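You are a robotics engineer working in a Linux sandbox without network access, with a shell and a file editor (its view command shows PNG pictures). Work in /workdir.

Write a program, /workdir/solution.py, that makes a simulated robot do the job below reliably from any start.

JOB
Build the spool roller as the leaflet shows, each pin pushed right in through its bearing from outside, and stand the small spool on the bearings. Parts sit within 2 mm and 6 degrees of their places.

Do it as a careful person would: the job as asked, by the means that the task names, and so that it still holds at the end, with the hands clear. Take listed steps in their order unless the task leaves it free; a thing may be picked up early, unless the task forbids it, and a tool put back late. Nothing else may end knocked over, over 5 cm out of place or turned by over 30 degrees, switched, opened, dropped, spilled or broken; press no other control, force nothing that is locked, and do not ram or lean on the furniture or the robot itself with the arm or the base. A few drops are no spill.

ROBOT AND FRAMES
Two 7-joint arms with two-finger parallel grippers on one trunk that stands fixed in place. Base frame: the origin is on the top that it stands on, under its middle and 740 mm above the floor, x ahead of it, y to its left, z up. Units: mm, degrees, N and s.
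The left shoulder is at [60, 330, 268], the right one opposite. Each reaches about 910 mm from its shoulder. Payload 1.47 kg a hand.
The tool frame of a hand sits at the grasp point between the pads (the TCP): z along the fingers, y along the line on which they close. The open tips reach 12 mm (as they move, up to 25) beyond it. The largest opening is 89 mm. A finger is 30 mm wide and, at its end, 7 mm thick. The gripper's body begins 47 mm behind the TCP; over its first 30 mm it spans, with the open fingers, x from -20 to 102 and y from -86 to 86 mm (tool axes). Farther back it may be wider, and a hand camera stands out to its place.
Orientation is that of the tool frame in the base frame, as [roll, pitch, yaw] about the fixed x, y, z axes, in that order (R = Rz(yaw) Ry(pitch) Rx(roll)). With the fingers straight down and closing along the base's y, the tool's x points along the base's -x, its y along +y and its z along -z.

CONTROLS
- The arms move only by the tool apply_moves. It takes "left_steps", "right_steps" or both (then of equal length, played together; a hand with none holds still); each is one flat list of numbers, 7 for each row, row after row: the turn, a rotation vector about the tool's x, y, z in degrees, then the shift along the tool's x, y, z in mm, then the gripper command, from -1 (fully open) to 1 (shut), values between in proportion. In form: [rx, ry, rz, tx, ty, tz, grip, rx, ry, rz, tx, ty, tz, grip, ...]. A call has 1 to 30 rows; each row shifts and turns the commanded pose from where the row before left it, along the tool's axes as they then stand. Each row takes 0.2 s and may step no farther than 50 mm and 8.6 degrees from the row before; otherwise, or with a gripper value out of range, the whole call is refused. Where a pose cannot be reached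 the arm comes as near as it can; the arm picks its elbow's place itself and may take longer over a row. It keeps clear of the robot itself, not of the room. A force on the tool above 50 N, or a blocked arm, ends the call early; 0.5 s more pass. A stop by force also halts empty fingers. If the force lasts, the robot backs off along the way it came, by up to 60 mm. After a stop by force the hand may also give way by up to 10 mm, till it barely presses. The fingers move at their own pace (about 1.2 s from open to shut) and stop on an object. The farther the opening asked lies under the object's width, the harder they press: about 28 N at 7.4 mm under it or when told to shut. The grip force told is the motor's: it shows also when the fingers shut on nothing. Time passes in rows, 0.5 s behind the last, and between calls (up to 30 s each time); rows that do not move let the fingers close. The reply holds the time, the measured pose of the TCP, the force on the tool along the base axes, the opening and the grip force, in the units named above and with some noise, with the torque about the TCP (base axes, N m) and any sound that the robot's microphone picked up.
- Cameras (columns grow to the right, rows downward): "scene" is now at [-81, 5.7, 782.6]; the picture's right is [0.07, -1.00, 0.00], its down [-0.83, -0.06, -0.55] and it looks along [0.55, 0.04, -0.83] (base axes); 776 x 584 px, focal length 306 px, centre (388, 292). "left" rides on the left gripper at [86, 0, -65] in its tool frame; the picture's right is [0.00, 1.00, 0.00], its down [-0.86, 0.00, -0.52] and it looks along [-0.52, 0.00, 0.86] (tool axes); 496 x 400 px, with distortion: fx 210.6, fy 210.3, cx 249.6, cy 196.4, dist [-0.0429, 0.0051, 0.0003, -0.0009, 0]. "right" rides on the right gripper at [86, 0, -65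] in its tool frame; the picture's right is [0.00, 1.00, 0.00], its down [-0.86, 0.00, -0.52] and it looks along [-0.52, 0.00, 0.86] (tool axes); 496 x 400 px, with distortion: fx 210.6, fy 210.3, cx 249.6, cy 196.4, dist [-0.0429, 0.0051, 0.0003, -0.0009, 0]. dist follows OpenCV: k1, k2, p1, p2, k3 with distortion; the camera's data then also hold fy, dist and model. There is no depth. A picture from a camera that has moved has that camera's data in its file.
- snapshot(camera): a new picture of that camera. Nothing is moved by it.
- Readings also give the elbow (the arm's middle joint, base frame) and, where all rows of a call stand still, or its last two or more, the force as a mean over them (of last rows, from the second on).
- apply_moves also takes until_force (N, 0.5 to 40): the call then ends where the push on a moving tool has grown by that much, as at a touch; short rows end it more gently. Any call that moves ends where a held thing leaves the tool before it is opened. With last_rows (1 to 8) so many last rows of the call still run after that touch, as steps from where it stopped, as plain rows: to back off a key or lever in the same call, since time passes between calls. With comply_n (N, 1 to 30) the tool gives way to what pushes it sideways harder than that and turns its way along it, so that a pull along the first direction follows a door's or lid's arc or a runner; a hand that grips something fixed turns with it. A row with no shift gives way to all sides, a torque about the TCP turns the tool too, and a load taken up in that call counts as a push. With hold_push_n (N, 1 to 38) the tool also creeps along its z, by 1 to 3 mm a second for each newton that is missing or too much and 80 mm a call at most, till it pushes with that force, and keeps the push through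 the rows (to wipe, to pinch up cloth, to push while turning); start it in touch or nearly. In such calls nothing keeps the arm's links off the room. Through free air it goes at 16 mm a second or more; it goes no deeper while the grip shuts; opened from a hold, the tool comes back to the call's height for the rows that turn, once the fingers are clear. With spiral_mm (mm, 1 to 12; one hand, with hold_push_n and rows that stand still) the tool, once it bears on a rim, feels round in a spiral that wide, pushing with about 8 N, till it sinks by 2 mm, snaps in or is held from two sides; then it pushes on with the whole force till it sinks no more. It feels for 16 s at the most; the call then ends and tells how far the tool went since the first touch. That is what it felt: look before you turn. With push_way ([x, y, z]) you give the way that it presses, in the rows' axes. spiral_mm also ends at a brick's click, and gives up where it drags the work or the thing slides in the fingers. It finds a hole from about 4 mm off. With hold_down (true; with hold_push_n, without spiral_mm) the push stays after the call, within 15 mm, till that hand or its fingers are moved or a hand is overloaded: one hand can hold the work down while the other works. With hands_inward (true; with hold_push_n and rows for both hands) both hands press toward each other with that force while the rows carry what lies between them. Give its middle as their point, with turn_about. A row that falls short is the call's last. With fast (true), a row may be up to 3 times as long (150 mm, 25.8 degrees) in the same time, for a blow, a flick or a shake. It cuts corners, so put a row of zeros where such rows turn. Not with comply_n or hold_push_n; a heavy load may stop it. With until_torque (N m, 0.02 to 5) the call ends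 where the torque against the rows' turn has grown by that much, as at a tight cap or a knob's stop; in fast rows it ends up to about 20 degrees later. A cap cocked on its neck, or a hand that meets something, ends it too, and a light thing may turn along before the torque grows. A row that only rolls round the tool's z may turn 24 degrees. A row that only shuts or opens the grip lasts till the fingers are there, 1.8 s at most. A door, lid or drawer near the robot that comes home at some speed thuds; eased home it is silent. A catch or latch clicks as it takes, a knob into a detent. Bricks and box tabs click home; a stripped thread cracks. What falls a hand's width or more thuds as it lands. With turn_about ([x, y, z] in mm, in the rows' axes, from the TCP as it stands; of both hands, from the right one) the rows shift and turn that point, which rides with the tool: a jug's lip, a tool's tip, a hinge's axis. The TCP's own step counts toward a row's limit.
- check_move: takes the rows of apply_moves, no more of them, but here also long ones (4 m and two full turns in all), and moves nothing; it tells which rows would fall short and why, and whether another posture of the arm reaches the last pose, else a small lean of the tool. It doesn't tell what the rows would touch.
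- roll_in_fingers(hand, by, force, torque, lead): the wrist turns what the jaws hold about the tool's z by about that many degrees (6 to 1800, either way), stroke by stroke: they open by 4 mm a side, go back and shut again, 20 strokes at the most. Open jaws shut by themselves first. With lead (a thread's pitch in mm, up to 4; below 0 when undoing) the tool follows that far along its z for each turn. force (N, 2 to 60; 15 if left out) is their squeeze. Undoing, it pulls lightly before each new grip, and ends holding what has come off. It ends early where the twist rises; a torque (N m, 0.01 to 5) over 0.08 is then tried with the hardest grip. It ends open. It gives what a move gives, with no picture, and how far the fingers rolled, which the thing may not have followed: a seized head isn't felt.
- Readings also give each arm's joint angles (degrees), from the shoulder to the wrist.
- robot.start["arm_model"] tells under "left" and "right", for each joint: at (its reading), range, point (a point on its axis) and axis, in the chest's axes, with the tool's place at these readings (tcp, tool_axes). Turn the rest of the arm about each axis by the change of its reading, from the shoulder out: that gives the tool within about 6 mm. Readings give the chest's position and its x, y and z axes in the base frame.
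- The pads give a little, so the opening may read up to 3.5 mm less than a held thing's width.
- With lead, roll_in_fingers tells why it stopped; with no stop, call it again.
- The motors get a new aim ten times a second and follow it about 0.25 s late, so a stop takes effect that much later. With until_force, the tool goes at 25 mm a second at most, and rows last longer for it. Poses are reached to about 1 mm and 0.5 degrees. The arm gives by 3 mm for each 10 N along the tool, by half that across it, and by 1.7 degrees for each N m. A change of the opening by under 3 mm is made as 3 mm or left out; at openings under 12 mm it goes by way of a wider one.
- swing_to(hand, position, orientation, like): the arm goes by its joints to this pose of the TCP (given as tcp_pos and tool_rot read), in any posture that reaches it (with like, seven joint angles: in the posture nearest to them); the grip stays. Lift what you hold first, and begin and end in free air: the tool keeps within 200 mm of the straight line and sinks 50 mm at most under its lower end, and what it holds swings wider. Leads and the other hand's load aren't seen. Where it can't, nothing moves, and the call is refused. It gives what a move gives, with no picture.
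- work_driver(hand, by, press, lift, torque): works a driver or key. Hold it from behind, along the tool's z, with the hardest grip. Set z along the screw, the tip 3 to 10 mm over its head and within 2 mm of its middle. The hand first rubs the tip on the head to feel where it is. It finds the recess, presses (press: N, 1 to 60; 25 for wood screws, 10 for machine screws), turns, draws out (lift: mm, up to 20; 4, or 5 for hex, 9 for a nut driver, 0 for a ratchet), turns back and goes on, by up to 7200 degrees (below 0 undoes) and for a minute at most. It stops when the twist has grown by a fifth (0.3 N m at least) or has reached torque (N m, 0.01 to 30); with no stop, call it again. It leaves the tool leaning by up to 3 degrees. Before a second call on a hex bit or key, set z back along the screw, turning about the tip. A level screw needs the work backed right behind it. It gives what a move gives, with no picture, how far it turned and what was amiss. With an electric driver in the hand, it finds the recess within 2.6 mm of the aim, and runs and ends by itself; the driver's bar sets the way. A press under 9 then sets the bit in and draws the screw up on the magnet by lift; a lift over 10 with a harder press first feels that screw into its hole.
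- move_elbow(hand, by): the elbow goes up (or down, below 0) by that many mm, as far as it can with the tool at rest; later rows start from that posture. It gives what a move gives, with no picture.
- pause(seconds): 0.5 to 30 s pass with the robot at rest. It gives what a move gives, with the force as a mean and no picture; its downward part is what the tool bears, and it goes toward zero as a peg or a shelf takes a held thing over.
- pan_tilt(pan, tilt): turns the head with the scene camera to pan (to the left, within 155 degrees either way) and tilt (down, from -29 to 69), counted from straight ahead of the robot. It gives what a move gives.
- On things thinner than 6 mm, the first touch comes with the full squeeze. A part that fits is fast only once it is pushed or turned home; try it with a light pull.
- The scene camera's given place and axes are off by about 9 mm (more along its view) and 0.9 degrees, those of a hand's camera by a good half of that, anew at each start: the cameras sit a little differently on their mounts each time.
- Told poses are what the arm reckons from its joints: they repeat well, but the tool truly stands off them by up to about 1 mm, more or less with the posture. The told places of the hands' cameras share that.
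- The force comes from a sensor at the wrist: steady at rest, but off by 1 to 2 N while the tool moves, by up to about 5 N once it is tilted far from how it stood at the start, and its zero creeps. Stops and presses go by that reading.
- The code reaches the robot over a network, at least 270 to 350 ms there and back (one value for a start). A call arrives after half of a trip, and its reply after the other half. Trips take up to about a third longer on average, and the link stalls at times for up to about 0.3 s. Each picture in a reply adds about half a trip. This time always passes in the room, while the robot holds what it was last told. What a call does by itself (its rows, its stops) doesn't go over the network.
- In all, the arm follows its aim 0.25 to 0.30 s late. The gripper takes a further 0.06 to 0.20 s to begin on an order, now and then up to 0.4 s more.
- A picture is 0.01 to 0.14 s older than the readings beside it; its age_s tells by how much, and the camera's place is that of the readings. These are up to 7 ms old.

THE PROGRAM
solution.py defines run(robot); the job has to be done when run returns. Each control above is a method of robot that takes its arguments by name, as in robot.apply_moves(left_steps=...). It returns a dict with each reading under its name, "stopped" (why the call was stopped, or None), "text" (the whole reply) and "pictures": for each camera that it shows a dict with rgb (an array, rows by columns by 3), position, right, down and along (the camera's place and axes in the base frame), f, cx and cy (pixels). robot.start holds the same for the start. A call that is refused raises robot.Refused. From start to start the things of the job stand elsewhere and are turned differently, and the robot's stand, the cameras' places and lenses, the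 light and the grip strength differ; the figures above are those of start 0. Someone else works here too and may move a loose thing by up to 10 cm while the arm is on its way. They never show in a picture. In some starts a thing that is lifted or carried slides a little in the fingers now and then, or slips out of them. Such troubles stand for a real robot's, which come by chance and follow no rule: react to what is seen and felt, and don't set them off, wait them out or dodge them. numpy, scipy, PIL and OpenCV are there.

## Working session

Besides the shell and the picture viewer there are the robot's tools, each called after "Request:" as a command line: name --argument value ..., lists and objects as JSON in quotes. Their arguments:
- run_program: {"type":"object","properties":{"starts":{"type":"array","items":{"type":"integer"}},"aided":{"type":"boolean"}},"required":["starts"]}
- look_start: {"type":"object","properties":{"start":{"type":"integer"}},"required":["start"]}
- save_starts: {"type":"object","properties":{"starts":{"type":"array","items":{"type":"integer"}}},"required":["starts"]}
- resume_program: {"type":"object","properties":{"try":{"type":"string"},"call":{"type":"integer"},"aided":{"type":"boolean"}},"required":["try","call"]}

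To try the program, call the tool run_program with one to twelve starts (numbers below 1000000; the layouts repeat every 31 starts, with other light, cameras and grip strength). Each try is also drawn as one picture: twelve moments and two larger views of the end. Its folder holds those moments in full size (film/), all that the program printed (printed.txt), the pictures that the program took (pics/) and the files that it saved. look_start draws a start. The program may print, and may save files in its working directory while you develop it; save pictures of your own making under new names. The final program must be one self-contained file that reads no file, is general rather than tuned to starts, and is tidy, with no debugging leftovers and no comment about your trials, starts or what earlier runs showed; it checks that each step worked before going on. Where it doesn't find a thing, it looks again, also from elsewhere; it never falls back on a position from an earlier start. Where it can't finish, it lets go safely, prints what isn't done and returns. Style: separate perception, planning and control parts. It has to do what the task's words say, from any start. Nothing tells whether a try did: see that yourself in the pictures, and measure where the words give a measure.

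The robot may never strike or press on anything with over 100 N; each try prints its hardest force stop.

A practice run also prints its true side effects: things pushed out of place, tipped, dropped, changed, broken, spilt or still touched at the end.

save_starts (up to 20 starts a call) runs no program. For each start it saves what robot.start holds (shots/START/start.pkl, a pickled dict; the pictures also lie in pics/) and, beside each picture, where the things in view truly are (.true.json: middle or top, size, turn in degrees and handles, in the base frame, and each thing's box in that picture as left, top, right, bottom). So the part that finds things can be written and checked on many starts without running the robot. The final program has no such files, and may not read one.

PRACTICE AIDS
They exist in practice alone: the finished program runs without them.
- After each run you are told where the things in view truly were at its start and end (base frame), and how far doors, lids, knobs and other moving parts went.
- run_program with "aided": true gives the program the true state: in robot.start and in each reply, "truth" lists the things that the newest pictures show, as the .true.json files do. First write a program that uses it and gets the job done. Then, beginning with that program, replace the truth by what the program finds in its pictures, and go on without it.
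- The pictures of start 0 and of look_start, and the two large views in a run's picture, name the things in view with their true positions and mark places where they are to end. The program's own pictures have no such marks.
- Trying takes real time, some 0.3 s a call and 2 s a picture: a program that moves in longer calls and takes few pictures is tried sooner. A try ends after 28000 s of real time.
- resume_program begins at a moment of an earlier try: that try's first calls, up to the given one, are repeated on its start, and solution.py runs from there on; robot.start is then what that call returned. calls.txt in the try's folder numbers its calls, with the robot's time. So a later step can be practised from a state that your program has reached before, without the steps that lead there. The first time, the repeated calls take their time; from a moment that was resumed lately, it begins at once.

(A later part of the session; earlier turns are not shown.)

```bash
cd /workdir && cat src/c_picture.py src/d_find.py
```

```text
# ======================================================================================
# Perception: pictures and model fitting
# ======================================================================================

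WOOD_TINT = (0.15, 0.32)


class Picture:
    """A picture with its camera's pose; of a hand camera also with the tool's pose and opening."""

    def __init__(self, data, tool=None, opening=None, mount=None, load=None):
        self.rgb, self.tool, self.opening, self.load = data['rgb'], tool, opening, load
        self.smooth = cv2.GaussianBlur(self.rgb.astype(np.float32), (0, 0), 0.6)
        self.size = np.array(self.rgb.shape[1::-1])
        self.focal = np.array([data['f'], data.get('fy', data['f'])])
        self.centre = np.array([data['cx'], data['cy']]) - 0.5
        self.lens = np.array(data.get('dist', np.zeros(5)), float)
        if tool is None:
            self.pose = frame(data['position'], np.array([data['right'], data['down'], data['along']]).T)
        else:
            self.pose = tool @ mount

    def pixels(self, points):
        """Where points given in the camera's frame show."""
        x, y = np.moveaxis(points[..., :2] / np.maximum(points[..., 2:], 1.0), -1, 0)
        k1, k2, p1, p2, k3 = self.lens
        r2 = x * x + y * y
        near = np.minimum(r2, 4.0)
        gain = 1 + near * (k1 + near * (k2 + near * k3))
        bent = np.stack([x * gain + 2 * p1 * x * y + p2 * (r2 + 2 * x * x),
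                         y * gain + 2 * p2 * x * y + p1 * (r2 + 2 * y * y)], -1)
        return np.clip(bent * self.focal + self.centre, -5000, 5000)

    def project(self, points):
        return self.pixels(moved(inv(self.pose), points))

    def on_level(self, pixels, z):
        """The points at height z that show at these pixels."""
        flat = ((np.asarray(pixels, float) - self.centre) / self.focal).reshape(-1, 1, 2)
        flat = cv2.undistortPoints(flat, np.eye(3), self.lens).reshape(-1, 2)
        rays = np.c_[flat, np.ones(len(flat))] @ self.pose[:3, :3].T
        return self.pose[:3, 3] + rays * ((z - self.pose[2, 3]) / np.minimum(rays[:, 2:], -1e-3))

    def holds(self, pixels, border=4):
        return ((pixels >= border) & (pixels < self.size - 1 - border)).all(-1)

    def sample(self, image, pixels, smooth=cv2.INTER_LINEAR):
        return cv2.remap(image, pixels.astype(np.float32), None, smooth, borderMode=cv2.BORDER_REPLICATE)

    def silhouette(self, shape, pose):
        mask = np.zeros(self.rgb.shape[:2], np.uint8)
        corners = np.round(self.project(moved(pose, np.vstack(shape.corners))) * 8).astype(np.int32)
        for solid in np.split(corners, np.cumsum([len(c) for c in shape.corners[:-1]], dtype=int)):
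            cv2.fillConvexPoly(mask, cv2.convexHull(solid), 1, shift=3)
        return mask.view(bool)

    def screens(self, margin=1.5):
        """What of the hand and its load stands in the view, as (shape, pose) pairs."""
        if self.tool is None:
            return []
        load = [] if self.load is None else [(self.load[0], self.tool @ self.load[1])]
        return [(gripper_screen(self.opening, margin), self.tool)] + load

    def free_of(self, screens=()):
        """The pixels that neither the hand nor these (shape, pose) pairs cover."""
        mask = np.ones(self.rgb.shape[:2], bool)
        for screen in self.screens() + list(screens):
            mask &= ~self.silhouette(*screen)
        return mask

    @cached_property
    def colours(self):
        """Masks of the colours that matter, judged against the table's wood to undo a colour cast."""
        red, green, blue = np.moveaxis(np.log(self.smooth + 8), 2, 0)
        redness, yellowness, light = red - green, green - blue, self.smooth.max(2)
        wood = (redness > -0.02) & (redness < 0.3) & (yellowness > 0.18) & (yellowness < 0.6) & (light > 70)
        if wood.sum() > 2000:
            redness = redness + WOOD_TINT[0] - np.median(redness[wood])
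            yellowness = yellowness + WOOD_TINT[1] - np.median(yellowness[wood])
            light = light / np.median(light[wood])
        else:
            light = light / 180
        return {'teal': (redness < -0.28) & (abs(yellowness) < 0.35),
                'orange': (redness > 0.36) & (yellowness > 0.2) & (light > 0.4),
                'purple': (yellowness < -0.35) & (redness > 0.1) & (blue > red),
                'grey': (yellowness < 0.085) & (yellowness > -0.3) & (abs(redness) < 0.2) & (light > 0.3),
                'cream': (yellowness >= 0.085) & (yellowness <= 0.2) & (abs(redness) < 0.2) & (light > 0.3),
                'black': (light < 0.36) & (redness > -0.25),
                'wood': (abs(redness - 0.14) < 0.18) & (yellowness > 0.2) & (light > 0.3)}

    def mask(self, names):
        return np.any([self.colours[name] for name in names.split()], 0)

    def find_edges(self, pixels, normals, reach):
        """Along each normal, the offset to the likeliest edge, and that edge's strength."""
        offsets = np.arange(-reach - 1, reach + 1.01, 0.5)
        lines = pixels[:, None] + offsets[None, :, None] * normals[:, None]
        along = normals[:, None, ::-1] * (-1, 1)
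        profile = sum(self.sample(self.smooth, lines + k * along, cv2.INTER_CUBIC) for k in (-1, 0, 1)) / 3
        slope, offsets = norm(profile[:, 2:] - profile[:, :-2], axis=2), offsets[1:-1]
        peak = (slope[:, 1:-1] >= slope[:, 2:]) & (slope[:, 1:-1] > slope[:, :-2])
        merit = peak * np.sqrt(slope[:, 1:-1]) * np.exp(-(offsets[1:-1] / reach) ** 2)
        rows, best = np.arange(len(pixels)), merit.argmax(1) + 1
        before, top, after = slope[rows, best - 1], slope[rows, best], slope[rows, best + 1]
        fine = 0.25 * (before - after) / np.minimum(before - 2 * top + after, -1e-6)
        return offsets[best] + fine, top * (merit.max(1) > 0)


class Sighting:
    """A shape in a picture; place gives its pose in the camera's frame from the fitted values."""

    def __init__(self, picture, shape, place, screens=(), spacing=1.0, outline_only=False):
        self.picture, self.shape, self.place = picture, shape, place
        self.screens, self.spacing, self.outline_only = screens, spacing, outline_only
        self.expected, self.support = 0, 0.0

    def match(self, values, reach):
        """Pairs the shape's visible edge points with edges of the picture."""
        picture, pose = self.picture, self.place(values)
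        points, ways = self.shape.edge_points(inv(pose)[:3, 3], self.spacing, self.outline_only)
        pixels = picture.pixels(moved(pose, points))
        normals = unit(picture.pixels(moved(pose, points + 0.1 * ways)) - pixels)[:, ::-1] * (1, -1)
        seen = picture.holds(pixels)
        for screen, screen_pose in self.screens:
            camera = inv(screen_pose) @ picture.pose
            seen &= ~screen.hides(camera[:3, 3], moved(camera @ pose, points))
        self.points, self.normals, self.expected = points[seen], normals[seen], int(seen.sum())
        self.targets, self.weights = pixels[seen], np.zeros(self.expected)
        if self.expected:
            offsets, strength = picture.find_edges(self.targets, self.normals, reach)
            self.targets = self.targets + offsets[:, None] * self.normals
            self.weights = np.minimum(strength / 20, 1) * (strength > 4)

    def misfit(self, values):
        pixels = self.picture.pixels(moved(self.place(values), self.points))
        return ((pixels - self.targets) * self.normals).sum(1)


def fit_edges(sightings, spread, reaches):
    """The values, around zero with the given spread, that lay the shapes on the pictures' edges."""
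    spread = np.array(spread, float)
    free, values = np.flatnonzero(spread), np.zeros(len(spread))
    prior = 0.5 / spread[free] ** 2

    def misfit(at):
        return np.concatenate([sighting.misfit(at) for sighting in sightings])

    for reach in reaches:
        for sighting in sightings:
            sighting.match(values, reach)
        weights, error = np.concatenate([s.weights for s in sightings]), misfit(values)
        slopes = np.stack([misfit(values + 0.01 * np.eye(len(values))[k]) - error for k in free], 1) / 0.01
        step = np.zeros(len(free))
        for _ in range(10):
            trust = weights / (1 + ((error + slopes @ step) / max(0.35, reach / 4)) ** 2) ** 1.5
            step = -np.linalg.solve(slopes.T @ (slopes * trust[:, None]) + np.diag(prior),
                                    slopes.T @ (trust * error) + prior * values[free])
        values[free] += step
    for sighting in sightings:
        on_edge = (abs(sighting.misfit(values)) < 0.8) & (sighting.weights > 0)
        sighting.support = on_edge.sum() / max(sighting.expected, 1)
    return values


def fit_pose(picture, shape, guess, spread, reaches, screens=None, spacing=1.0):
    """A shape's pose near a guess, and the share of its edges that the picture bears out."""
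    start = inv(picture.pose) @ guess
    sighting = Sighting(picture, shape, lambda v: start @ twist(v),
                        picture.screens() if screens is None else screens, spacing)
    pose = guess @ twist(fit_edges([sighting], spread, reaches))
    return pose, (sighting.support if sighting.expected >= 25 else 0.0)


# ======================================================================================
# Perception: finding the things
# ======================================================================================

class Overlay:
    """Rates how well a shape's silhouette covers one mask and is surrounded by another."""

    def __init__(self, picture, shape, inside, outside):
        self.picture, self.shape = picture, shape
        self.weights = inside.astype(np.float32) - (outside & ~inside)

    def sums(self, pose):
        """Weight and area of the silhouette, and of a band around it."""
        body = self.picture.silhouette(self.shape, pose).view(np.uint8)
        left, top, width, height = cv2.boundingRect(body)
        band = max(2, round(np.sqrt(width * height) / 18))
        window = np.s_[max(top - band, 0):top + height + band, max(left - band, 0):left + width + band]
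        body, weights = body[window], self.weights[window]
        around = cv2.dilate(body, np.ones((2 * band + 1,) * 2, np.uint8)) - body
        known = abs(weights)
        return [float((values * area).sum()) for area in (body, around) for values in (weights, known)]

    def score(self, pose):
        body, _, around, _ = self.sums(pose)
        return body - 1.5 * around

    def match(self, pose):
        """1 where the silhouette is filled and stands out all round, 0 where it doesn't stand out."""
        body, body_area, around, around_area = self.sums(pose)
        return (body / (body_area + 10) - around / (around_area + 10)) / 2

    def slide(self, pose, step, radius):
        """Slides and turns the shape on the table, in ever finer steps, to where it scores best."""
        best, finest = self.score(pose), step / 12
        for _ in range(60):
            centre, angle = shift(*pose[:3, 3]), np.degrees(step / radius)
            tried = [shift(step * x, step * y) @ pose for x, y in ((1, 0), (-1, 0), (0, 1), (0, -1))]
            tried += [centre @ turn('z', way * angle) @ inv(centre) @ pose for way in (1, -1)]
            scores = [self.score(other) for other in tried]
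            if max(scores) > best:
                best, pose = max(scores), tried[int(np.argmax(scores))]
            elif step > finest:
                step /= 2
            else:
                break
        return pose

    def search(self, seeds, step, radius, keep):
        """The best pose that grows out of the likeliest seeds, or None."""
        seeds = sorted(seeds, key=self.match, reverse=True)[:keep]
        return max((self.slide(seed, step, radius) for seed in seeds), key=self.match, default=None)


def spots(picture, mask, z, pitch):
    """Places on a grid over the table, at height z, that show inside a mask."""
    xs, ys = np.meshgrid(np.arange(0, 900, pitch), np.arange(-700, 700, pitch))
    points = np.c_[xs.ravel(), ys.ravel(), np.full(xs.size, z)]
    pixels = picture.project(points).round().astype(int)
    shown = picture.holds(pixels, 0) & (moved(inv(picture.pose), points)[:, 2] > 20)
    return points[shown][mask[pixels[shown, 1], pixels[shown, 0]], :2]


def blobs(mask, least):
    """The middle pixel of each patch of a mask that is large enough."""
    _, _, stats, middles = cv2.connectedComponentsWithStats(mask.view(np.uint8))
    return middles[1:][stats[1:, cv2.CC_STAT_AREA] >= least]


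def table_top(picture):
    """The part of a picture that the table's wood spans."""
    wood = cv2.morphologyEx(picture.colours['wood'].view(np.uint8), cv2.MORPH_OPEN, np.ones((15, 15), np.uint8))
    if not wood.any():
        return wood.view(bool)
    return cv2.fillConvexPoly(wood, cv2.convexHull(cv2.findNonZero(wood)), 1).view(bool)


class Kind:
    """How a large thing on the table is told: its shape and size, its colours, and those around it."""

    def __init__(self, shape, radius, own, around, marker=None, z=0.0, period=180):
        self.shape, self.radius, self.z, self.period = shape, radius, z, period
        self.own, self.around, self.marker = own, around, marker or own

    def overlay(self, picture, free):
        return Overlay(picture, self.shape, picture.mask(self.own) & free, picture.mask(self.around) & free)

    def search(self, picture, free):
        """Looks all over the free part of a picture; gives a rough pose and how well it matches."""
        overlay, marks = self.overlay(picture, free), picture.mask(self.marker) & free & table_top(picture)
        seeds = [upright(x, y, yaw, self.z) for x, y in spots(picture, marks, 1.5 * self.z + 5, self.radius / 5)
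                 for yaw in range(0, self.period, 20)]
        pose = overlay.search(seeds, self.radius / 6, self.radius, 12)
        return pose, (0.0 if pose is None else overlay.match(pose))

    def measure(self, picture, rough, screens=()):
        """The exact pose near a rough one, or None where the picture doesn't bear it out."""
        overlay = self.overlay(picture, picture.free_of(screens))
        rough = upright(*rough[:2, 3], heading(rough), self.z)
        slid = overlay.slide(rough, self.radius / 8, self.radius)
        fits = [fit_pose(picture, self.shape, seed, (5, 5, 1, 0.3, 0.3, 3), (5, 3, 2, 2, 1.5),
                         picture.screens() + list(screens), self.radius / 50)
                for seed in [rough, slid] + [slid @ shift(x, y) for x, y in circle(0, 0, 3.5, 6)]]
        pose, support = max(fits, key=lambda fit: fit[1])
        LOG(self, support, overlay.match(pose), pose)
        return pose if support > 0.55 and overlay.match(pose) > 0.5 else None

    def locate(self, picture, near, screens=()):
        """The exact pose, looked for near the last one and then all over the picture; or None."""
        pose = None if near is None else self.measure(picture, near, screens)
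        if pose is None:
            rough, match = self.search(picture, picture.free_of(screens))
            pose = self.measure(picture, rough, screens) if match > 0.5 else None
        if pose is not None and near is not None and abs(wrap(heading(pose) - heading(near))) > self.period / 2:
            pose = pose @ turn('z', 180)
        return pose


BASE_KIND = Kind(BASE, 75, 'teal', 'wood cream grey')
TRAY_KIND = Kind(TRAY, 150, 'grey orange black', 'wood cream', marker='grey')
SPOOL_KIND = Kind(SPOOL, 60, 'purple black', 'wood cream grey', marker='purple', z=SPOOL_REST_Z)
LEAFLET_KIND = Kind(LEAFLET, 220, 'grey cream black teal purple', 'wood', period=360)


def camera_mount(picture):
    """Where a hand's camera truly sits, told by its view of the fingers; None if they don't show well."""
    fingers = Sighting(picture, finger_shape(picture.opening), lambda v: inv(twist(v) @ CAMERA_MOUNT),
                       outline_only=True)
    values = fit_edges([fingers], (6, 6, 6, 0.6, 0.6, 0.6), (20, 16, 12, 8, 5, 3, 2, 1.5))
    LOG('mount', fingers.support, values)
    return twist(values) @ CAMERA_MOUNT if fingers.support > 0.75 else None
```

```bash
cd /workdir && cat src/e_control.py dev/mk.sh dev/dbg.py dev/kin0.py dev/exp_common.py dev/view.py dev/t3.py
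```

```text
# ======================================================================================
# Control
# ======================================================================================

class Arm:
    """One arm with its gripper and camera; it moves to poses given in the base frame."""

    def __init__(self, robot, side):
        self.robot, self.side, self.reply = robot, side, robot.start
        self.aim, self.mount = self.pose, CAMERA_MOUNT
        self.grip = self.grip_for(self.opening)

    def reading(self, name):
        return np.array(self.reply[f'{self.side}_{name}'], float)

    @property
    def pose(self):
        turned = Rotation.from_euler('xyz', self.reading('tool_rot'), degrees=True)
        return frame(self.reading('tcp_pos'), turned.as_matrix())

    @property
    def joints(self):
        return self.reading('joint angles')

    @property
    def opening(self):
        return float(self.reading('opening'))

    @staticmethod
    def grip_for(opening):
        return float(np.interp(opening, (0, 14.8, 21.9, 44.9, 66.8, 88.7), (1, 0.66, 0.5, 0, -0.5, -1)))

    def send(self, rows, **options):
        """Plays rows; tells whether they ran to their end."""
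        steps = [float(value) for row in rows for value in (*row, self.grip)]
        self.reply = self.robot.apply_moves(**{f'{self.side}_steps': steps}, **options)
        return not self.reply['stopped']

    def move(self, goal, step=30.0, **options):
        """Goes straight to a pose, a step each row; tells whether nothing stopped it on the way."""
        start = self.aim
        way, swing = goal[:3, 3] - start[:3, 3], rotation_vector(inv(start) @ goal)
        count = int(max(1, np.ceil(norm(way) / step), np.ceil(norm(swing) / 7)))
        stations = [shift(*way * k / count) @ start @ twist(np.r_[0, 0, 0, swing * k / count])
                    for k in range(count + 1)]
        rows = [np.r_[swing / count, (inv(a) @ b)[:3, 3]] for a, b in zip(stations, stations[1:])]
        for first in range(0, count, 30):
            if not self.send(rows[first:first + 30], **options):
                self.aim = self.pose
                if 'on the row' in self.reply['stopped']:
                    share = (self.aim[:3, 3] - start[:3, 3]) @ way / max(way @ way, 1e-9)
                    self.aim = shift(*way * share) @ start @ twist(np.r_[0, 0, 0, swing * share])
                return False
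        self.aim = goal
        return True

    def swing(self, goal, joints):
        """Goes by the joints to a pose, in the posture nearest to the given one."""
        angles = Rotation.from_matrix(goal[:3, :3]).as_euler('xyz', degrees=True)
        self.reply = self.robot.swing_to(hand=self.side, position=goal[:3, 3].tolist(),
                                         orientation=angles.tolist(), like=[float(q) for q in joints])
        self.aim = self.pose if self.reply['stopped'] else goal
        return not self.reply['stopped']

    def set_opening(self, opening):
        self.grip = self.grip_for(opening)
        self.send([np.zeros(6)])

    def rest(self, seconds=0.5):
        """Lets the arm settle; gives the mean force on the tool."""
        self.reply = self.robot.pause(seconds=seconds)
        return self.reading('ft_force')

    def look(self):
        self.rest()
        data = self.robot.snapshot(camera=self.side)['pictures'][self.side]
        return Picture(data, self.pose, self.opening, self.mount)


cd /workdir; cat src/[a-e]_*.py dev/dbg.py dev/kin0.py dev/exp_common.py $1 > solution.py
import pickle as _pk
np.set_printoptions(precision=2,suppress=True,linewidth=170)
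_n=[0]
def _wrap_look():
    old=Picture.__init__
    def init(self,data,tool=None,opening=None,mount=None,load=None):
        old(self,data,tool,opening,mount,load)
        _n[0]+=1; self.n=_n[0]
        if SAVE: _pk.dump(dict(data=data,tool=tool,opening=opening,mount=mount,load=None if load is None else ([k for k in ('PIN','SPOOL','BEARING') if globals()[k] is load[0]][0],load[1])),open(f'p{_n[0]:03d}.pkl','wb'))
    Picture.__init__=init
SAVE=True
_wrap_look()
def six(T): return np.r_[T[:3,3],rotation_vector(T)].round(2)
def truths(reply):
    T={}
    for t in reply.get('truth',[]): T.setdefault(t['name'],[]).append(t)
    return T

def LOG(*a):
    def f(x):
        if isinstance(x,np.ndarray): return str(six(x) if x.shape==(4,4) else x.round(2))
        if isinstance(x,(float,np.floating)): return f'{x:.2f}'
        if isinstance(x,Kind): return [k for k,v in globals().items() if v is x and k.endswith('KIND')][0]
        return str(x)
    print(f'   [p{_n[0]}]',*map(f,a))
class Kin:
    def __init__(s,start,h):
        m=start['arm_model'][h]; s.h=h
        c=np.array(start['chest position'],float)
        s.at=np.array(m['at']); s.rng=np.array(m['range']); s.pt=np.array(m['point'])+c
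        s.ax=np.array(m['axis']); s.ax/=np.linalg.norm(s.ax,axis=1)[:,None]
        s.tcp=np.array(m['tcp'])+c; s.R=Rot.from_matrix(np.array(m['tool_axes']).T).as_matrix()
    def fk(s,q):
        Rs=Rot.from_rotvec(s.ax*np.radians(np.array(q)-s.at)[:,None]).as_matrix()
        R=np.eye(3);t=np.zeros(3);P=[];A=[]
        for i in range(7):
            P.append(R@s.pt[i]+t);A.append(R@s.ax[i])
            t=t+R@(s.pt[i]-Rs[i]@s.pt[i]);R=R@Rs[i]
        return R@s.tcp+t,R@s.R,np.array(P),np.array(A)
    def ik(s,p,R,j3=0.):
        best=None
        sg=-1 if s.h=='left' else 1
        az=np.degrees(np.arctan2(p[1]-s.pt[0][1],p[0]-s.pt[0][0]))
        for j7 in (-120,0,120):
            q=np.array([sg*az,10,j3,100,0,70,j7],float)
            idx=[0,1,3,4,5,6]
            for it in range(60):
                p0,R0,P,A=s.fk(q)
                e=np.r_[p-p0,200*Rot.from_matrix(R@R0.T).as_rotvec()]
                if np.abs(e).max()<.02: break
                J=np.vstack([np.cross(A,p0-P).T,200*A.T])[:,idx]
                d=np.degrees(np.linalg.solve(J.T@J+25*np.eye(6),J.T@e))
                q[idx]+=d*min(1,20/np.abs(d).max())
            else: continue
            q=(q+180)%360-180
            if np.all(q>s.rng[:,0]) and np.all(q<s.rng[:,1]): return q
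        return None
def swing(r,h,p,R,j3=0):
    k=Kin(r.r.start,h); p=np.array(p,float); q=k.ik(p,R,j3)
    if q is None: print('no ik',p); return False
    try:
        r.last=r.r.swing_to(hand=h,position=[float(x) for x in p],orientation=[float(x) for x in Rot.from_matrix(R).as_euler('xyz',degrees=True)],like=[float(x) for x in q])
    except r.r.Refused as e:
        print('refused',e); return False
    a,Q=r.pose(h)
    print('swing',h,p.round(1),'err',(a-p).round(1),Rot.from_matrix(R.T@Q).as_rotvec(degrees=True).round(1),r.last['stopped'],q.round(0),r.last[h+'_joint angles'],r.last['time_s'])
    return True
def setgrip(r,h,g):
    r.grip[h]=g
    r.last=r.r.apply_moves(**{h+'_steps':[0,0,0,0,0,0,g]})
    print('grip',g,r.last[h+'_opening'],r.last[h+'_gripper_force'],r.last['time_s'])
from scipy.spatial.transform import Rotation as Rot
def tool_at(p,h): return upright(p[0],p[1],h,p[2])@FINGERS_DOWN
def goto(a,T,j3=0):
    q=Kin(a.robot.start,a.side).ik(T[:3,3],T[:3,:3],j3); assert q is not None,T
    a.swing(T,q)
def calib(a,p):
    S=[Sighting(p,finger_shape(p.opening),lambda v: inv(twist(v)@CAMERA_MOUNT),outline_only=True)]
    v=fit_edges(S,[6,6,6,.6,.6,.6],[20,16,12,8,5,3,2,1.5]);a.mount=twist(v)@CAMERA_MOUNT;p.pose=p.tool@a.mount
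    print('calib',v,S[0].support)
def st(a,t=''): 
    print(t,six(inv(a.aim)@a.pose),a.pose[:3,3],'F',a.pose[:3,:3].T@a.reading('ft_force'),'T',a.pose[:3,:3].T@a.reading('torque'),a.opening,a.reading('gripper_force'),(a.reply['stopped'] or '')[:70],[l for l in a.reply['text'].split('\n') if 'sound' in l or 'heard' in l or 'click' in l])
def see_base(a,B): return BASE_KIND.locate(a.look(),B)
import glob,sys,pickle
for _f in sorted(glob.glob('/workdir/src/[a-z]_*.py')): exec(open(_f).read())
def LOG(*a): LAST[:]=a
LAST=[]
np.set_printoptions(precision=2,suppress=True,linewidth=170)
def six(T): return np.r_[T[:3,3],rotation_vector(T)].round(2)
def load(run,n,mount=None):
    d=pickle.load(open(glob.glob(f'/workdir/runs/{run:03d}_*')[0]+f'/p{n:03d}.pkl','rb'))
    if mount is not None: d['mount']=mount
    if d.get('load'): d['load']=(globals()[d['load'][0]],d['load'][1])
    return Picture(**d)
def draw(p,items=(),sc=3,box=None,gamma=1):
    im=(255*(p.rgb[...,::-1]/255.)**gamma).astype(np.uint8)
    im=cv2.resize(im,None,fx=sc,fy=sc,interpolation=cv2.INTER_CUBIC);al=[]
    for k,(shape,T) in enumerate(items):
        P,_=shape.edge_points((inv(T)@p.pose)[:3,3],1.0);uv=p.project(moved(T,P));al.append(uv)
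        for q in (uv+.5)*sc-.5: cv2.circle(im,tuple(int(x) for x in q*16),11,[(0,0,255),(255,0,255),(255,0,0),(0,255,0)][k%4],-1,cv2.LINE_AA,4)
    if box is None and al:
        uv=np.vstack(al);box=[*np.maximum(uv.min(0)-8,0),*(uv.max(0)+8)]
    if box is None: return im
    x0,y0,x1,y1=[int(b*sc) for b in box]
    return im[y0:y1,x0:x1]
def mont(ims,cols,f='/workdir/pics/m.png'):
    h=max(i.shape[0] for i in ims); w=max(i.shape[1] for i in ims)
    ims=[cv2.copyMakeBorder(i,0,h-i.shape[0],0,w-i.shape[1],0) for i in ims]
    while len(ims)%cols: ims.append(ims[0]*0)
    cv2.imwrite(f,np.vstack([np.hstack(ims[i:i+cols]) for i in range(0,len(ims),cols)]))
exec(open('/workdir/dev/view.py').read())
import json,time
for s in map(int,sys.argv[1:]):
    st=pickle.load(open(f'shots/{s}/start.pkl','rb'))
    t={x['name']:x for x in json.load(open(f'shots/{s}/pics/000_scene.true.json'))['things']}
    p=Picture(st['pictures']['scene']);free=p.free_of();out=f'{s:2d}'
    for name,k in (('leaflet',LEAFLET_KIND),('roller base',BASE_KIND),('small spool',SPOOL_KIND),('roller parts tray',TRAY_KIND)):
        t0=time.time();P,m=k.search(p,free)
        if P is None or name not in t: out+=f' | {name} none {m:.2f}';continue
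        out+=f" | {P[0,3]-t[name]['centre'][0]:4.0f}{P[1,3]-t[name]['centre'][1]:4.0f}{wrap(heading(P)-t[name]['yaw'],k.period):4.0f} m{m:.2f} {time.time()-t0:.1f}s"
        if m>.5: free&=~p.silhouette(k.shape,P)
    print(out,flush=True)
```

```bash
cd /workdir && cat dev/e1.py dev/e4.py dev/e5.py dev/e6.py dev/e11.py; cat tab.py; python tab.py; cat shots/21/pics/000_scene.true.json | head -c 5000
```

```text
def run(robot):
    T=truths(robot.start);L=Arm(robot,'left');R=Arm(robot,'right')
    goto(L,tool_at([450,250,350],0))
    b=T['roller base'][0];B=upright(*b['centre'][:2],b['yaw'])
    goto(R,tool_at([*b['centre'][:2],110],b['yaw']-90))
    calib(R,R.look()); B=see_base(R,B)
    for k,fork in enumerate(FORKS):
        t=T['skate bearing'][k];K=upright(*t['centre'][:2],t['yaw'],21)
        R.set_opening(22)
        goto(R,tool_at([*K[:2,3],100],t['yaw']))
        R.move(tool_at([*K[:2,3],68],t['yaw']))
        p=R.look();K2,s=fit_pose(p,BEARING,K,[1,1,.5,0,0,1],[3,2,1.5],spacing=.7);print('bearing',p.n,six(K2),s)
        G=tool_at([*K[:2,3],32-8+23.5],t['yaw'])
        R.move(G,step=5,until_force=5);st(R,'down');R.set_opening(0);st(R,'grip');R.rest();st(R)
        R.move(shift(z=55)@G,step=12);st(R,'up')
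        S=B@bearing_seat(fork)
        goto(R,tool_at([*S[:2,3],100],heading(B)))
        R.move(tool_at([*S[:2,3],33.8+14+23.5+6],heading(B)),step=8)
        B=see_base(R,B);S=B@bearing_seat(fork);st(R,'over')
        R.move(tool_at([*S[:2,3],B[2,3]+33.8+23.5-3],heading(B)),step=4,until_force=3);st(R,'in');R.rest();st(R)
        R.move(R.aim@shift(z=-1.5));R.look()
        R.set_opening(13);st(R,'open');R.move(shift(z=40)@R.aim);R.look()
def run(robot):
    R=Arm(robot,'right');R.mount=twist(np.array([6.39,-4.65,-0.15,0.21,-0.12,0.43]))@CAMERA_MOUNT
    B=upright(520.2,-55.3,73.8)
    p=R.look()
    B=BASE_KIND.locate(p,B)
    fork=(-1,1)
    P,s=fit_pose(p,PIN,B@pin_seat(fork)@shift(-12),[3,.5,.5,0,2,1],[6,4,3,2,1.5],screens=p.screens()+[(BASE,B)],spacing=.7);print('pin',six(inv(B@pin_seat(fork))@P),s)
    out=-(inv(B@pin_seat(fork))@P)[0,3]
    outer=33+out+14; inner=9
    R.set_opening(outer-inner+8)
    def at(y,z): return B@shift(fork[0]*40,fork[1]*y,z)@FINGERS_DOWN
    goto(R,at((outer+inner)/2,90));B=see_base(R,B)
    R.move(at((outer+inner)/2,47.5),step=6,until_force=4);st(R,'down')
    R.look()
    for w in (53,50,47,44,41,38,35,0):
        R.grip=R.grip_for(w)
        R.move(at(inner+max(w,38)/2,47.5));R.rest();st(R,w);print(R.reply['text'][-200:] if w==0 else '')
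    R.look()
    R.set_opening(44);R.move(shift(z=40)@R.aim);B=see_base(R,B)
    p=R.look()
    P,s=fit_pose(p,PIN,B@pin_seat(fork),[3,.5,.5,0,2,1],[6,4,3,2,1.5],screens=p.screens()+[(BASE,B)],spacing=.7);print('pin',six(inv(B@pin_seat(fork))@P),s)
def run(robot):
    R=Arm(robot,'right');R.mount=twist(np.array([6.39,-4.65,-0.15,0.21,-0.12,0.43]))@CAMERA_MOUNT
    L=Arm(robot,'left')
    B=BASE_KIND.locate(R.look(),upright(526,-61,73.8))
    R.set_opening(0);L.set_opening(0)
    R.move(shift(z=30)@R.aim);R,L=L,R
    def at(sy,y,z):  # finger edge at y, camera outward, leaning outward
        return B@shift(-40,sy*y,z)@turn('z',sy*90)@turn('y',15)@FINGERS_DOWN@shift(15,0,-18)
    goto(L,at(-1,40,90));goto(R,at(1,66,90))
    L.move(at(-1,40,28),step=8,until_force=4);st(L,'Ldown')
    L.move(at(-1,33.5,28),step=3);st(L,'L')
    R.move(at(1,64,26),step=8,until_force=4);st(R,'Rdown')
    R.look()
    for y in (61,59,57,55,53,51,49,47,45,43,41,39,37):
        ok=R.move(at(1,y,26),step=2);f=R.rest();L.reply=R.reply
        r=(inv(B)@R.pose@shift(-15,0,18))[1,3];l=(inv(B)@L.pose@shift(-15,0,18))[1,3]
        print(y,'gap',round(r-l-80,1),'FR',B[:3,:3].T@f,'FL',B[:3,:3].T@L.reading('ft_force'),R.reply['text'].count('sound'),ok)
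        if norm(f)>42: break
    R.look()
    R.move(at(1,64,26));R.move(at(1,64,70));R.look()
def run(robot):
    R=Arm(robot,'left');L=Arm(robot,'right');R.grip=L.grip=1
    B=upright(526,-61,72)
    for n in (18,21,24,27,30,33,36,38,38):
        R.send([np.zeros(6)]*10,hold_push_n=n,push_way=list(map(float,R.pose[:3,:3].T@B[:3,:3]@[0,-1,0])),hold_down=True)
        L.reply=R.reply;f=R.reading('ft_force')
        r=(inv(B)@R.pose@shift(-15,0,18));l=(inv(B)@L.pose@shift(-15,0,18))
        print(n,'gap',round(r[1,3]-l[1,3]-80,1),r[:3,3],l[:3,3],'FR',B[:3,:3].T@f,'FL',B[:3,:3].T@L.reading('ft_force'),R.reply['stopped'],R.reply['text'].split('\n')[0][:150])
    R.aim=R.pose
    R.move(shift(*B[:3,:3]@[0,25,0])@R.aim,step=5);R.move(shift(z=50)@R.aim)
def run(robot):
    R=Arm(robot,'right');R.mount=twist(np.array([6.39,-4.65,-0.15,0.21,-0.12,0.43]))@CAMERA_MOUNT
    L=Arm(robot,'left')
    B=BASE_KIND.locate(R.look(),upright(526,-61,73.8))
    R.set_opening(0);L.set_opening(0)
    R.move(shift(z=30)@R.aim);P,K=L,R
    C=shift(-15,0,24.7)
    def at(sy,y,z): return B@shift(-40,sy*y,z)@turn('z',sy*90)@turn('y',15)@FINGERS_DOWN@inv(C)
    goto(K,at(-1,40,90));goto(P,at(1,66,90))
    K.move(at(-1,40,26),step=8,until_force=4);K.move(at(-1,33,26),step=3)
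    P.move(at(1,64,26),step=8,until_force=4);P.move(at(1,58,26),step=3)
    for k in range(30):
        f=P.rest();K.reply=P.reply
        p=inv(B)@P.pose@C;l=inv(B)@K.pose@C;F=B[:3,:3].T@f
        lean=[round(float(np.degrees(np.arccos(-T[2,2]))),1) for T in (p,l)]
        print(k,'gap',round(p[1,3]-l[1,3]-80,1),p[:3,3],l[:3,3],lean,'FP',F,'FK',B[:3,:3].T@K.reading('ft_force'),[x for x in P.reply['text'].split('\n') if 'ound' in x])
        if norm(f)>46 or p[1,3]-l[1,3]-80<-5: break
        d=2.0 if norm(f)<40 else 1.0
        for a,T,sy in ((K,l,-1),(P,p,1)):
            a.move(shift(*B[:3,:3]@[0.5*(-40-T[0,3]),-sy*d,0.7*(26-T[2,3])])@a.aim)
            if a.reply['stopped'] or 'lick' in a.reply['text']: print(a.reply['text'][-200:])
    for k in range(6):
        for a,sy in ((K,-1),(P,1)): a.move(shift(*B[:3,:3]@[0,sy*7,0])@a.aim,step=4)
    K.move(shift(z=60)@K.aim);P.move(shift(z=60)@P.aim)
    goto(L,tool_at([380,450,350],20));R.set_opening(60);goto(R,B@shift(-40,0,100)@FINGERS_DOWN);R.look()
import json,pickle,glob
for s in range(31):
    try: t=json.load(open(f'shots/{s}/pics/000_scene.true.json'))['things']
    except: continue
    d=pickle.load(open(f'shots/{s}/start.pkl','rb'))
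    o=[]
    for n in ['roller base','small spool','leaflet','roller parts tray']:
        for x in t:
            if x['name']==n: o.append(f"{n[-5:]} {x['centre']} y{x['yaw']} {x['size'] if s<3 else ''}")
    print(s,' | '.join(o), len(t), d['left_tcp_pos'],d['right_tcp_pos'])
0  base [445.0, 103.0, 22.0] y48.0 [150.0, 86.0, 44.0] | spool [659.0, 259.0, 76.0] y21.0 [140.0, 140.0, 46.0] | aflet [223.0, 274.0, 133.0] y51.0 [420.0, 193.0, 265.0] |  tray [235.0, -114.0, 9.0] y51.0 [260.0, 200.0, 19.0] 12 [386.0, 67.9, 310.7] [665.2, -330.4, 216.2]
1  base [468.0, 77.0, 22.0] y19.0 [150.0, 86.0, 44.0] | spool [632.0, 303.0, 76.0] y53.0 [140.0, 140.0, 46.0] | aflet [234.0, 261.0, 133.0] y43.0 [420.0, 193.0, 265.0] |  tray [233.0, -141.0, 9.0] y45.0 [260.0, 200.0, 19.0] 12 [386.8, 62.9, 330.3] [665.4, -330.1, 216.2]
2  base [499.0, 46.0, 22.0] y98.0 [150.0, 86.0, 44.0] | spool [452.0, 358.0, 76.0] y89.0 [140.0, 140.0, 46.0] | aflet [203.0, 36.0, 133.0] y95.0 [420.0, 193.0, 265.0] |  tray [458.0, -227.0, 9.0] y100.0 [260.0, 200.0, 19.0] 13 [462.0, 22.2, 283.8] [397.0, -357.5, 275.0]
3  base [446.0, 80.0, 22.0] y87.0  | spool [483.0, 303.0, 76.0] y120.0  | aflet [217.0, 31.0, 133.0] y91.0  |  tray [451.0, -213.0, 9.0] y88.0  13 [454.8, 86.2, 266.7] [426.9, -272.1, 348.7]
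4  base [494.0, 28.0, 22.0] y119.0  | spool [500.0, 346.0, 76.0] y64.0  | aflet [189.0, 26.0, 133.0] y83.0  |  tray [447.0, -217.0, 9.0] y93.0  12 [462.0, 25.3, 319.7] [349.1, -304.1, 340.5]
5  base [472.0, -70.0, 22.0] y87.0  | spool [474.0, 215.0, 76.0] y54.0  | aflet [181.0, -31.0, 133.0] y90.0  |  tray [449.0, -322.0, 9.0] y90.0  13 [460.1, -53.7, 222.3] [465.5, -454.6, 244.9]
6  base [443.0, 53.0, 22.0] y61.0  | spool [638.0, 256.0, 76.0] y59.0  | aflet [233.0, 262.0, 133.0] y46.0  |  tray [242.0, -111.0, 9.0] y46.0  13 [496.6, 108.6, 278.4] [548.8, -330.1, 278.3]
7  base [466.0, 51.0, 22.0] y88.0  | spool [491.0, 305.0, 76.0] y100.0  | aflet [209.0, 50.0, 133.0] y89.0  |  tray [448.0, -221.0, 9.0] y88.0  13 [462.4, 25.0, 310.7] [361.0, -290.3, 326.0]
8  base [472.0, 69.0, 22.0] y111.0  | spool [503.0, 298.0, 76.0] y61.0  | aflet [196.0, 25.0, 133.0] y91.0  |  tray [448.0, -198.0, 9.0] y85.0  13 [457.8, 70.2, 256.9] [375.6, -270.0, 313.3]
9  base [411.0, 70.0, 22.0] y68.0  | spool [661.0, 231.0, 76.0] y35.0  | aflet [274.0, 238.0, 133.0] y78.0  |  tray [241.0, -139.0, 9.0] y38.0  13 [462.7, 19.3, 292.4] [665.2, -330.2, 216.5]
10  base [454.0, 76.0, 22.0] y75.0  | spool [607.0, 245.0, 76.0] y31.0  | aflet [254.0, 271.0, 133.0] y48.0  |  tray [249.0, -103.0, 9.0] y50.0  13 [375.8, 107.9, 314.3] [549.9, -330.6, 216.6]
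11 spool [617.0, 252.0, 76.0] y67.0  | aflet [507.0, -38.0, 76.0] y136.0  |  tray [233.0, -141.0, 9.0] y45.0  12 [533.8, 17.2, 287.1] [349.2, -303.5, 340.8]
12  base [434.0, 93.0, 22.0] y81.0  | spool [640.0, 264.0, 76.0] y28.0  | aflet [236.0, 255.0, 133.0] y51.0  |  tray [238.0, -117.0, 9.0] y43.0  13 [458.4, 61.2, 221.5] [665.3, -330.1, 222.3]
13  base [518.0, -43.0, 22.0] y69.0  | spool [451.0, 266.0, 76.0] y119.0  | aflet [202.0, -45.0, 133.0] y94.0  |  tray [471.0, -315.0, 9.0] y77.0  13 [460.5, -44.4, 222.2] [258.2, -294.7, 267.6]
14  base [475.0, 36.0, 22.0] y49.0  | spool [631.0, 261.0, 76.0] y70.0  | aflet [219.0, 239.0, 133.0] y54.0  |  tray [237.0, -122.0, 9.0] y44.0  13 [386.6, 65.2, 306.2] [665.0, -330.6, 216.0]
15  base [479.0, 38.0, 22.0] y82.0  | spool [447.0, 357.0, 76.0] y86.0  | aflet [191.0, 28.0, 133.0] y90.0  |  tray [443.0, -212.0, 9.0] y94.0  13 [387.4, 57.2, 308.4] [416.9, -340.2, 257.7]
16  base [505.0, -25.0, 22.0] y59.0  | spool [459.0, 216.0, 76.0] y71.0  | aflet [180.0, -14.0, 133.0] y97.0  |  tray [437.0, -322.0, 9.0] y89.0  13 [509.5, -17.2, 244.8] [339.9, -314.0, 317.5]
17  base [506.0, -23.0, 22.0] y93.0  | spool [492.0, 235.0, 76.0] y103.0  | aflet [204.0, -13.0, 133.0] y90.0  |  tray [460.0, -296.0, 9.0] y98.0  13 [390.1, 36.3, 336.7] [411.9, -435.8, 252.1]
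18  base [490.0, 68.0, 22.0] y78.0  | spool [487.0, 324.0, 76.0] y65.0  | aflet [183.0, 38.0, 133.0] y96.0  |  tray [452.0, -204.0, 9.0] y86.0  13 [387.1, 61.2, 329.5] [665.0, -330.1, 216.2]
19  base [482.0, 66.0, 22.0] y110.0  | spool [485.0, 339.0, 76.0] y73.0  | aflet [181.0, 43.0, 133.0] y88.0  |  tray [446.0, -213.0, 9.0] y85.0  13 [526.8, 33.2, 300.0] [390.3, -247.3, 277.7]
20  base [512.0, -11.0, 22.0] y76.0  | spool [459.0, 255.0, 76.0] y97.0  | aflet [209.0, -46.0, 133.0] y98.0  |  tray [460.0, -307.0, 9.0] y85.0  13 [389.9, -35.7, 329.7] [385.5, -388.6, 343.9]
21  base [513.0, -58.0, 22.0] y69.0  | spool [462.0, 244.0, 76.0] y111.0  | aflet [194.0, -47.0, 133.0] y96.0  |  tray [446.0, -317.0, 9.0] y92.0  13 [462.8, 12.2, 280.7] [414.8, -488.7, 291.6]
22  base [445.0, -80.0, 22.0] y97.0  | spool [481.0, 258.0, 76.0] y68.0  | aflet [179.0, -23.0, 133.0] y92.0  |  tray [449.0, -323.0, 9.0] y90.0  13 [516.6, 11.5, 253.0] [231.4, -315.9, 333.8]
23  base [514.0, -28.0, 22.0] y56.0  | spool [480.0, 244.0, 76.0] y108.0  | aflet [196.0, -31.0, 133.0] y81.0  |  tray [451.0, -323.0, 9.0] y95.0  13 [390.0, -34.6, 275.2] [419.8, -407.4, 280.1]
24  base [470.0, -21.0, 22.0] y73.0  | spool [447.0, 247.0, 76.0] y96.0  | aflet [202.0, -24.0, 133.0] y98.0  |  tray [455.0, -306.0, 9.0] y91.0  13 [389.9, 33.2, 280.3] [400.9, -403.2, 307.0]
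25  base [517.0, 155.0, 22.0] y97.0  | spool [478.0, 419.0, 76.0] y114.0  | aflet [229.0, 141.0, 133.0] y92.0  |  tray [456.0, -117.0, 9.0] y86.0  13 [425.3, 182.8, 249.2] [394.0, -242.8, 293.0]
26  base [515.0, 77.0, 22.0] y101.0  | spool [457.0, 369.0, 76.0] y64.0  | aflet [209.0, 75.0, 133.0] y88.0  |  tray [463.0, -219.0, 9.0] y94.0  13 [380.3, 94.8, 346.6] [484.4, -432.6, 321.2]
27  base [473.0, 55.0, 22.0] y105.0  | spool [486.0, 354.0, 76.0] y92.0  | aflet [221.0, 39.0, 133.0] y83.0  |  tray [465.0, -208.0, 9.0] y90.0  13 [379.2, 98.4, 290.1] [387.4, -253.6, 311.4]
28  base [499.0, 85.0, 22.0] y99.0  | spool [479.0, 386.0, 76.0] y85.0  | aflet [246.0, 64.0, 133.0] y89.0  |  tray [465.0, -185.0, 9.0] y90.0  12 [385.2, 70.1, 333.1] [432.5, -266.8, 286.5]
29  base [410.0, 66.0, 22.0] y31.0  | spool [617.0, 227.0, 76.0] y18.0  | aflet [237.0, 235.0, 133.0] y59.0  |  tray [252.0, -126.0, 9.0] y38.0  13 [389.6, 40.9, 336.9] [665.3, -329.9, 216.3]
30  base [488.0, -36.0, 22.0] y102.0  | spool [458.0, 224.0, 76.0] y55.0  | aflet [201.0, -14.0, 133.0] y91.0  |  tray [463.0, -303.0, 9.0] y95.0  13 [462.9, -1.3, 266.2] [497.8, -434.1, 309.8]
{"time_s": 0.0, "things": [{"name": "roller base", "centre": [513.0, -58.0, 22.0], "size": [150.0, 86.0, 44.0], "yaw": 69.0, "tilt": 0, "foot_top_z": [0.0, 44.0], "box": [368, 266, 427, 304]}, {"name": "skate bearing", "centre": [399.0, -402.0, 21.0], "size": [22.0, 22.0, 7.0], "yaw": 92.0, "tilt": 90, "foot_top_z": [10.0, 32.0], "box": [528, 312, 537, 318]}, {"name": "axle pin", "centre": [494.0, -399.0, 11.0], "size": [15.0, 15.0, 38.0], "yaw": 92.0, "tilt": 90, "foot_top_z": [4.0, 19.0], "box": [518, 282, 526, 295]}, {"name": "skate bearing", "centre": [397.0, -346.0, 21.0], "size": [22.0, 22.0, 7.0], "yaw": 92.0, "tilt": 90, "foot_top_z":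 [10.0, 32.0], "box": [507, 313, 516, 319]}, {"name": "axle pin", "centre": [492.0, -343.0, 11.0], "size": [15.0, 15.0, 38.0], "yaw": 92.0, "tilt": 90, "foot_top_z": [4.0, 19.0], "box": [498, 283, 506, 296]}, {"name": "skate bearing", "centre": [395.0, -290.0, 21.0], "size": [22.0, 22.0, 7.0], "yaw": 92.0, "tilt": 90, "foot_top_z": [10.0, 32.0], "box": [485, 314, 495, 320]}, {"name": "axle pin", "centre": [480.0, -287.0, 11.0], "size": [15.0, 15.0, 38.0], "yaw": 92.0, "tilt": 90, "foot_top_z": [4.0, 19.0], "box": [478, 286, 485, 299]}, {"name": "skate bearing", "centre": [393.0, -234.0, 21.0], "size": [22.0, 22.0, 7.0], "yaw": 92.0, "tilt": 90, "foot_top_z": [10.0, 32.0], "box": [464, 315, 473, 321]}, {"name": "axle pin", "centre": [478.0, -231.0, 11.0], "size": [15.0, 15.0, 38.0], "yaw": 92.0, "tilt": 90, "foot_top_z": [4.0, 19.0], "box": [458, 287, 464, 300]}, {"name": "small spool", "centre": [462.0, 244.0, 76.0], "size": [140.0, 140.0, 46.0], "yaw": 111.0, "tilt": 90, "foot_top_z": [6.0, 146.0], "box": [249, 259, 310, 310]}, {"name": "leaflet", "centre": [194.0, -47.0, 133.0], "size": [420.0, 193.0, 265.0], "yaw": 96.0, "tilt": 0, "foot_top_z": [0.0, 265.0], "box": [274, 349, 536, 457]}, {"name": "roller parts tray", "centre": [446.0, -317.0, 9.0], "size": [260.0, 200.0, 19.0], "yaw": 92.0, "tilt": 0, "foot_top_z": [0.0, 19.0], "box": [441, 273, 554, 340]}, {"name": "small spool tray", "centre": [462.0, 244.0, 8.0], "size": [200.0, 160.0, 15.0], "yaw": 111.0, "tilt": 0, "foot_top_z": [0.0, 15.0], "box": [243, 269, 330, 339]}]}
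```

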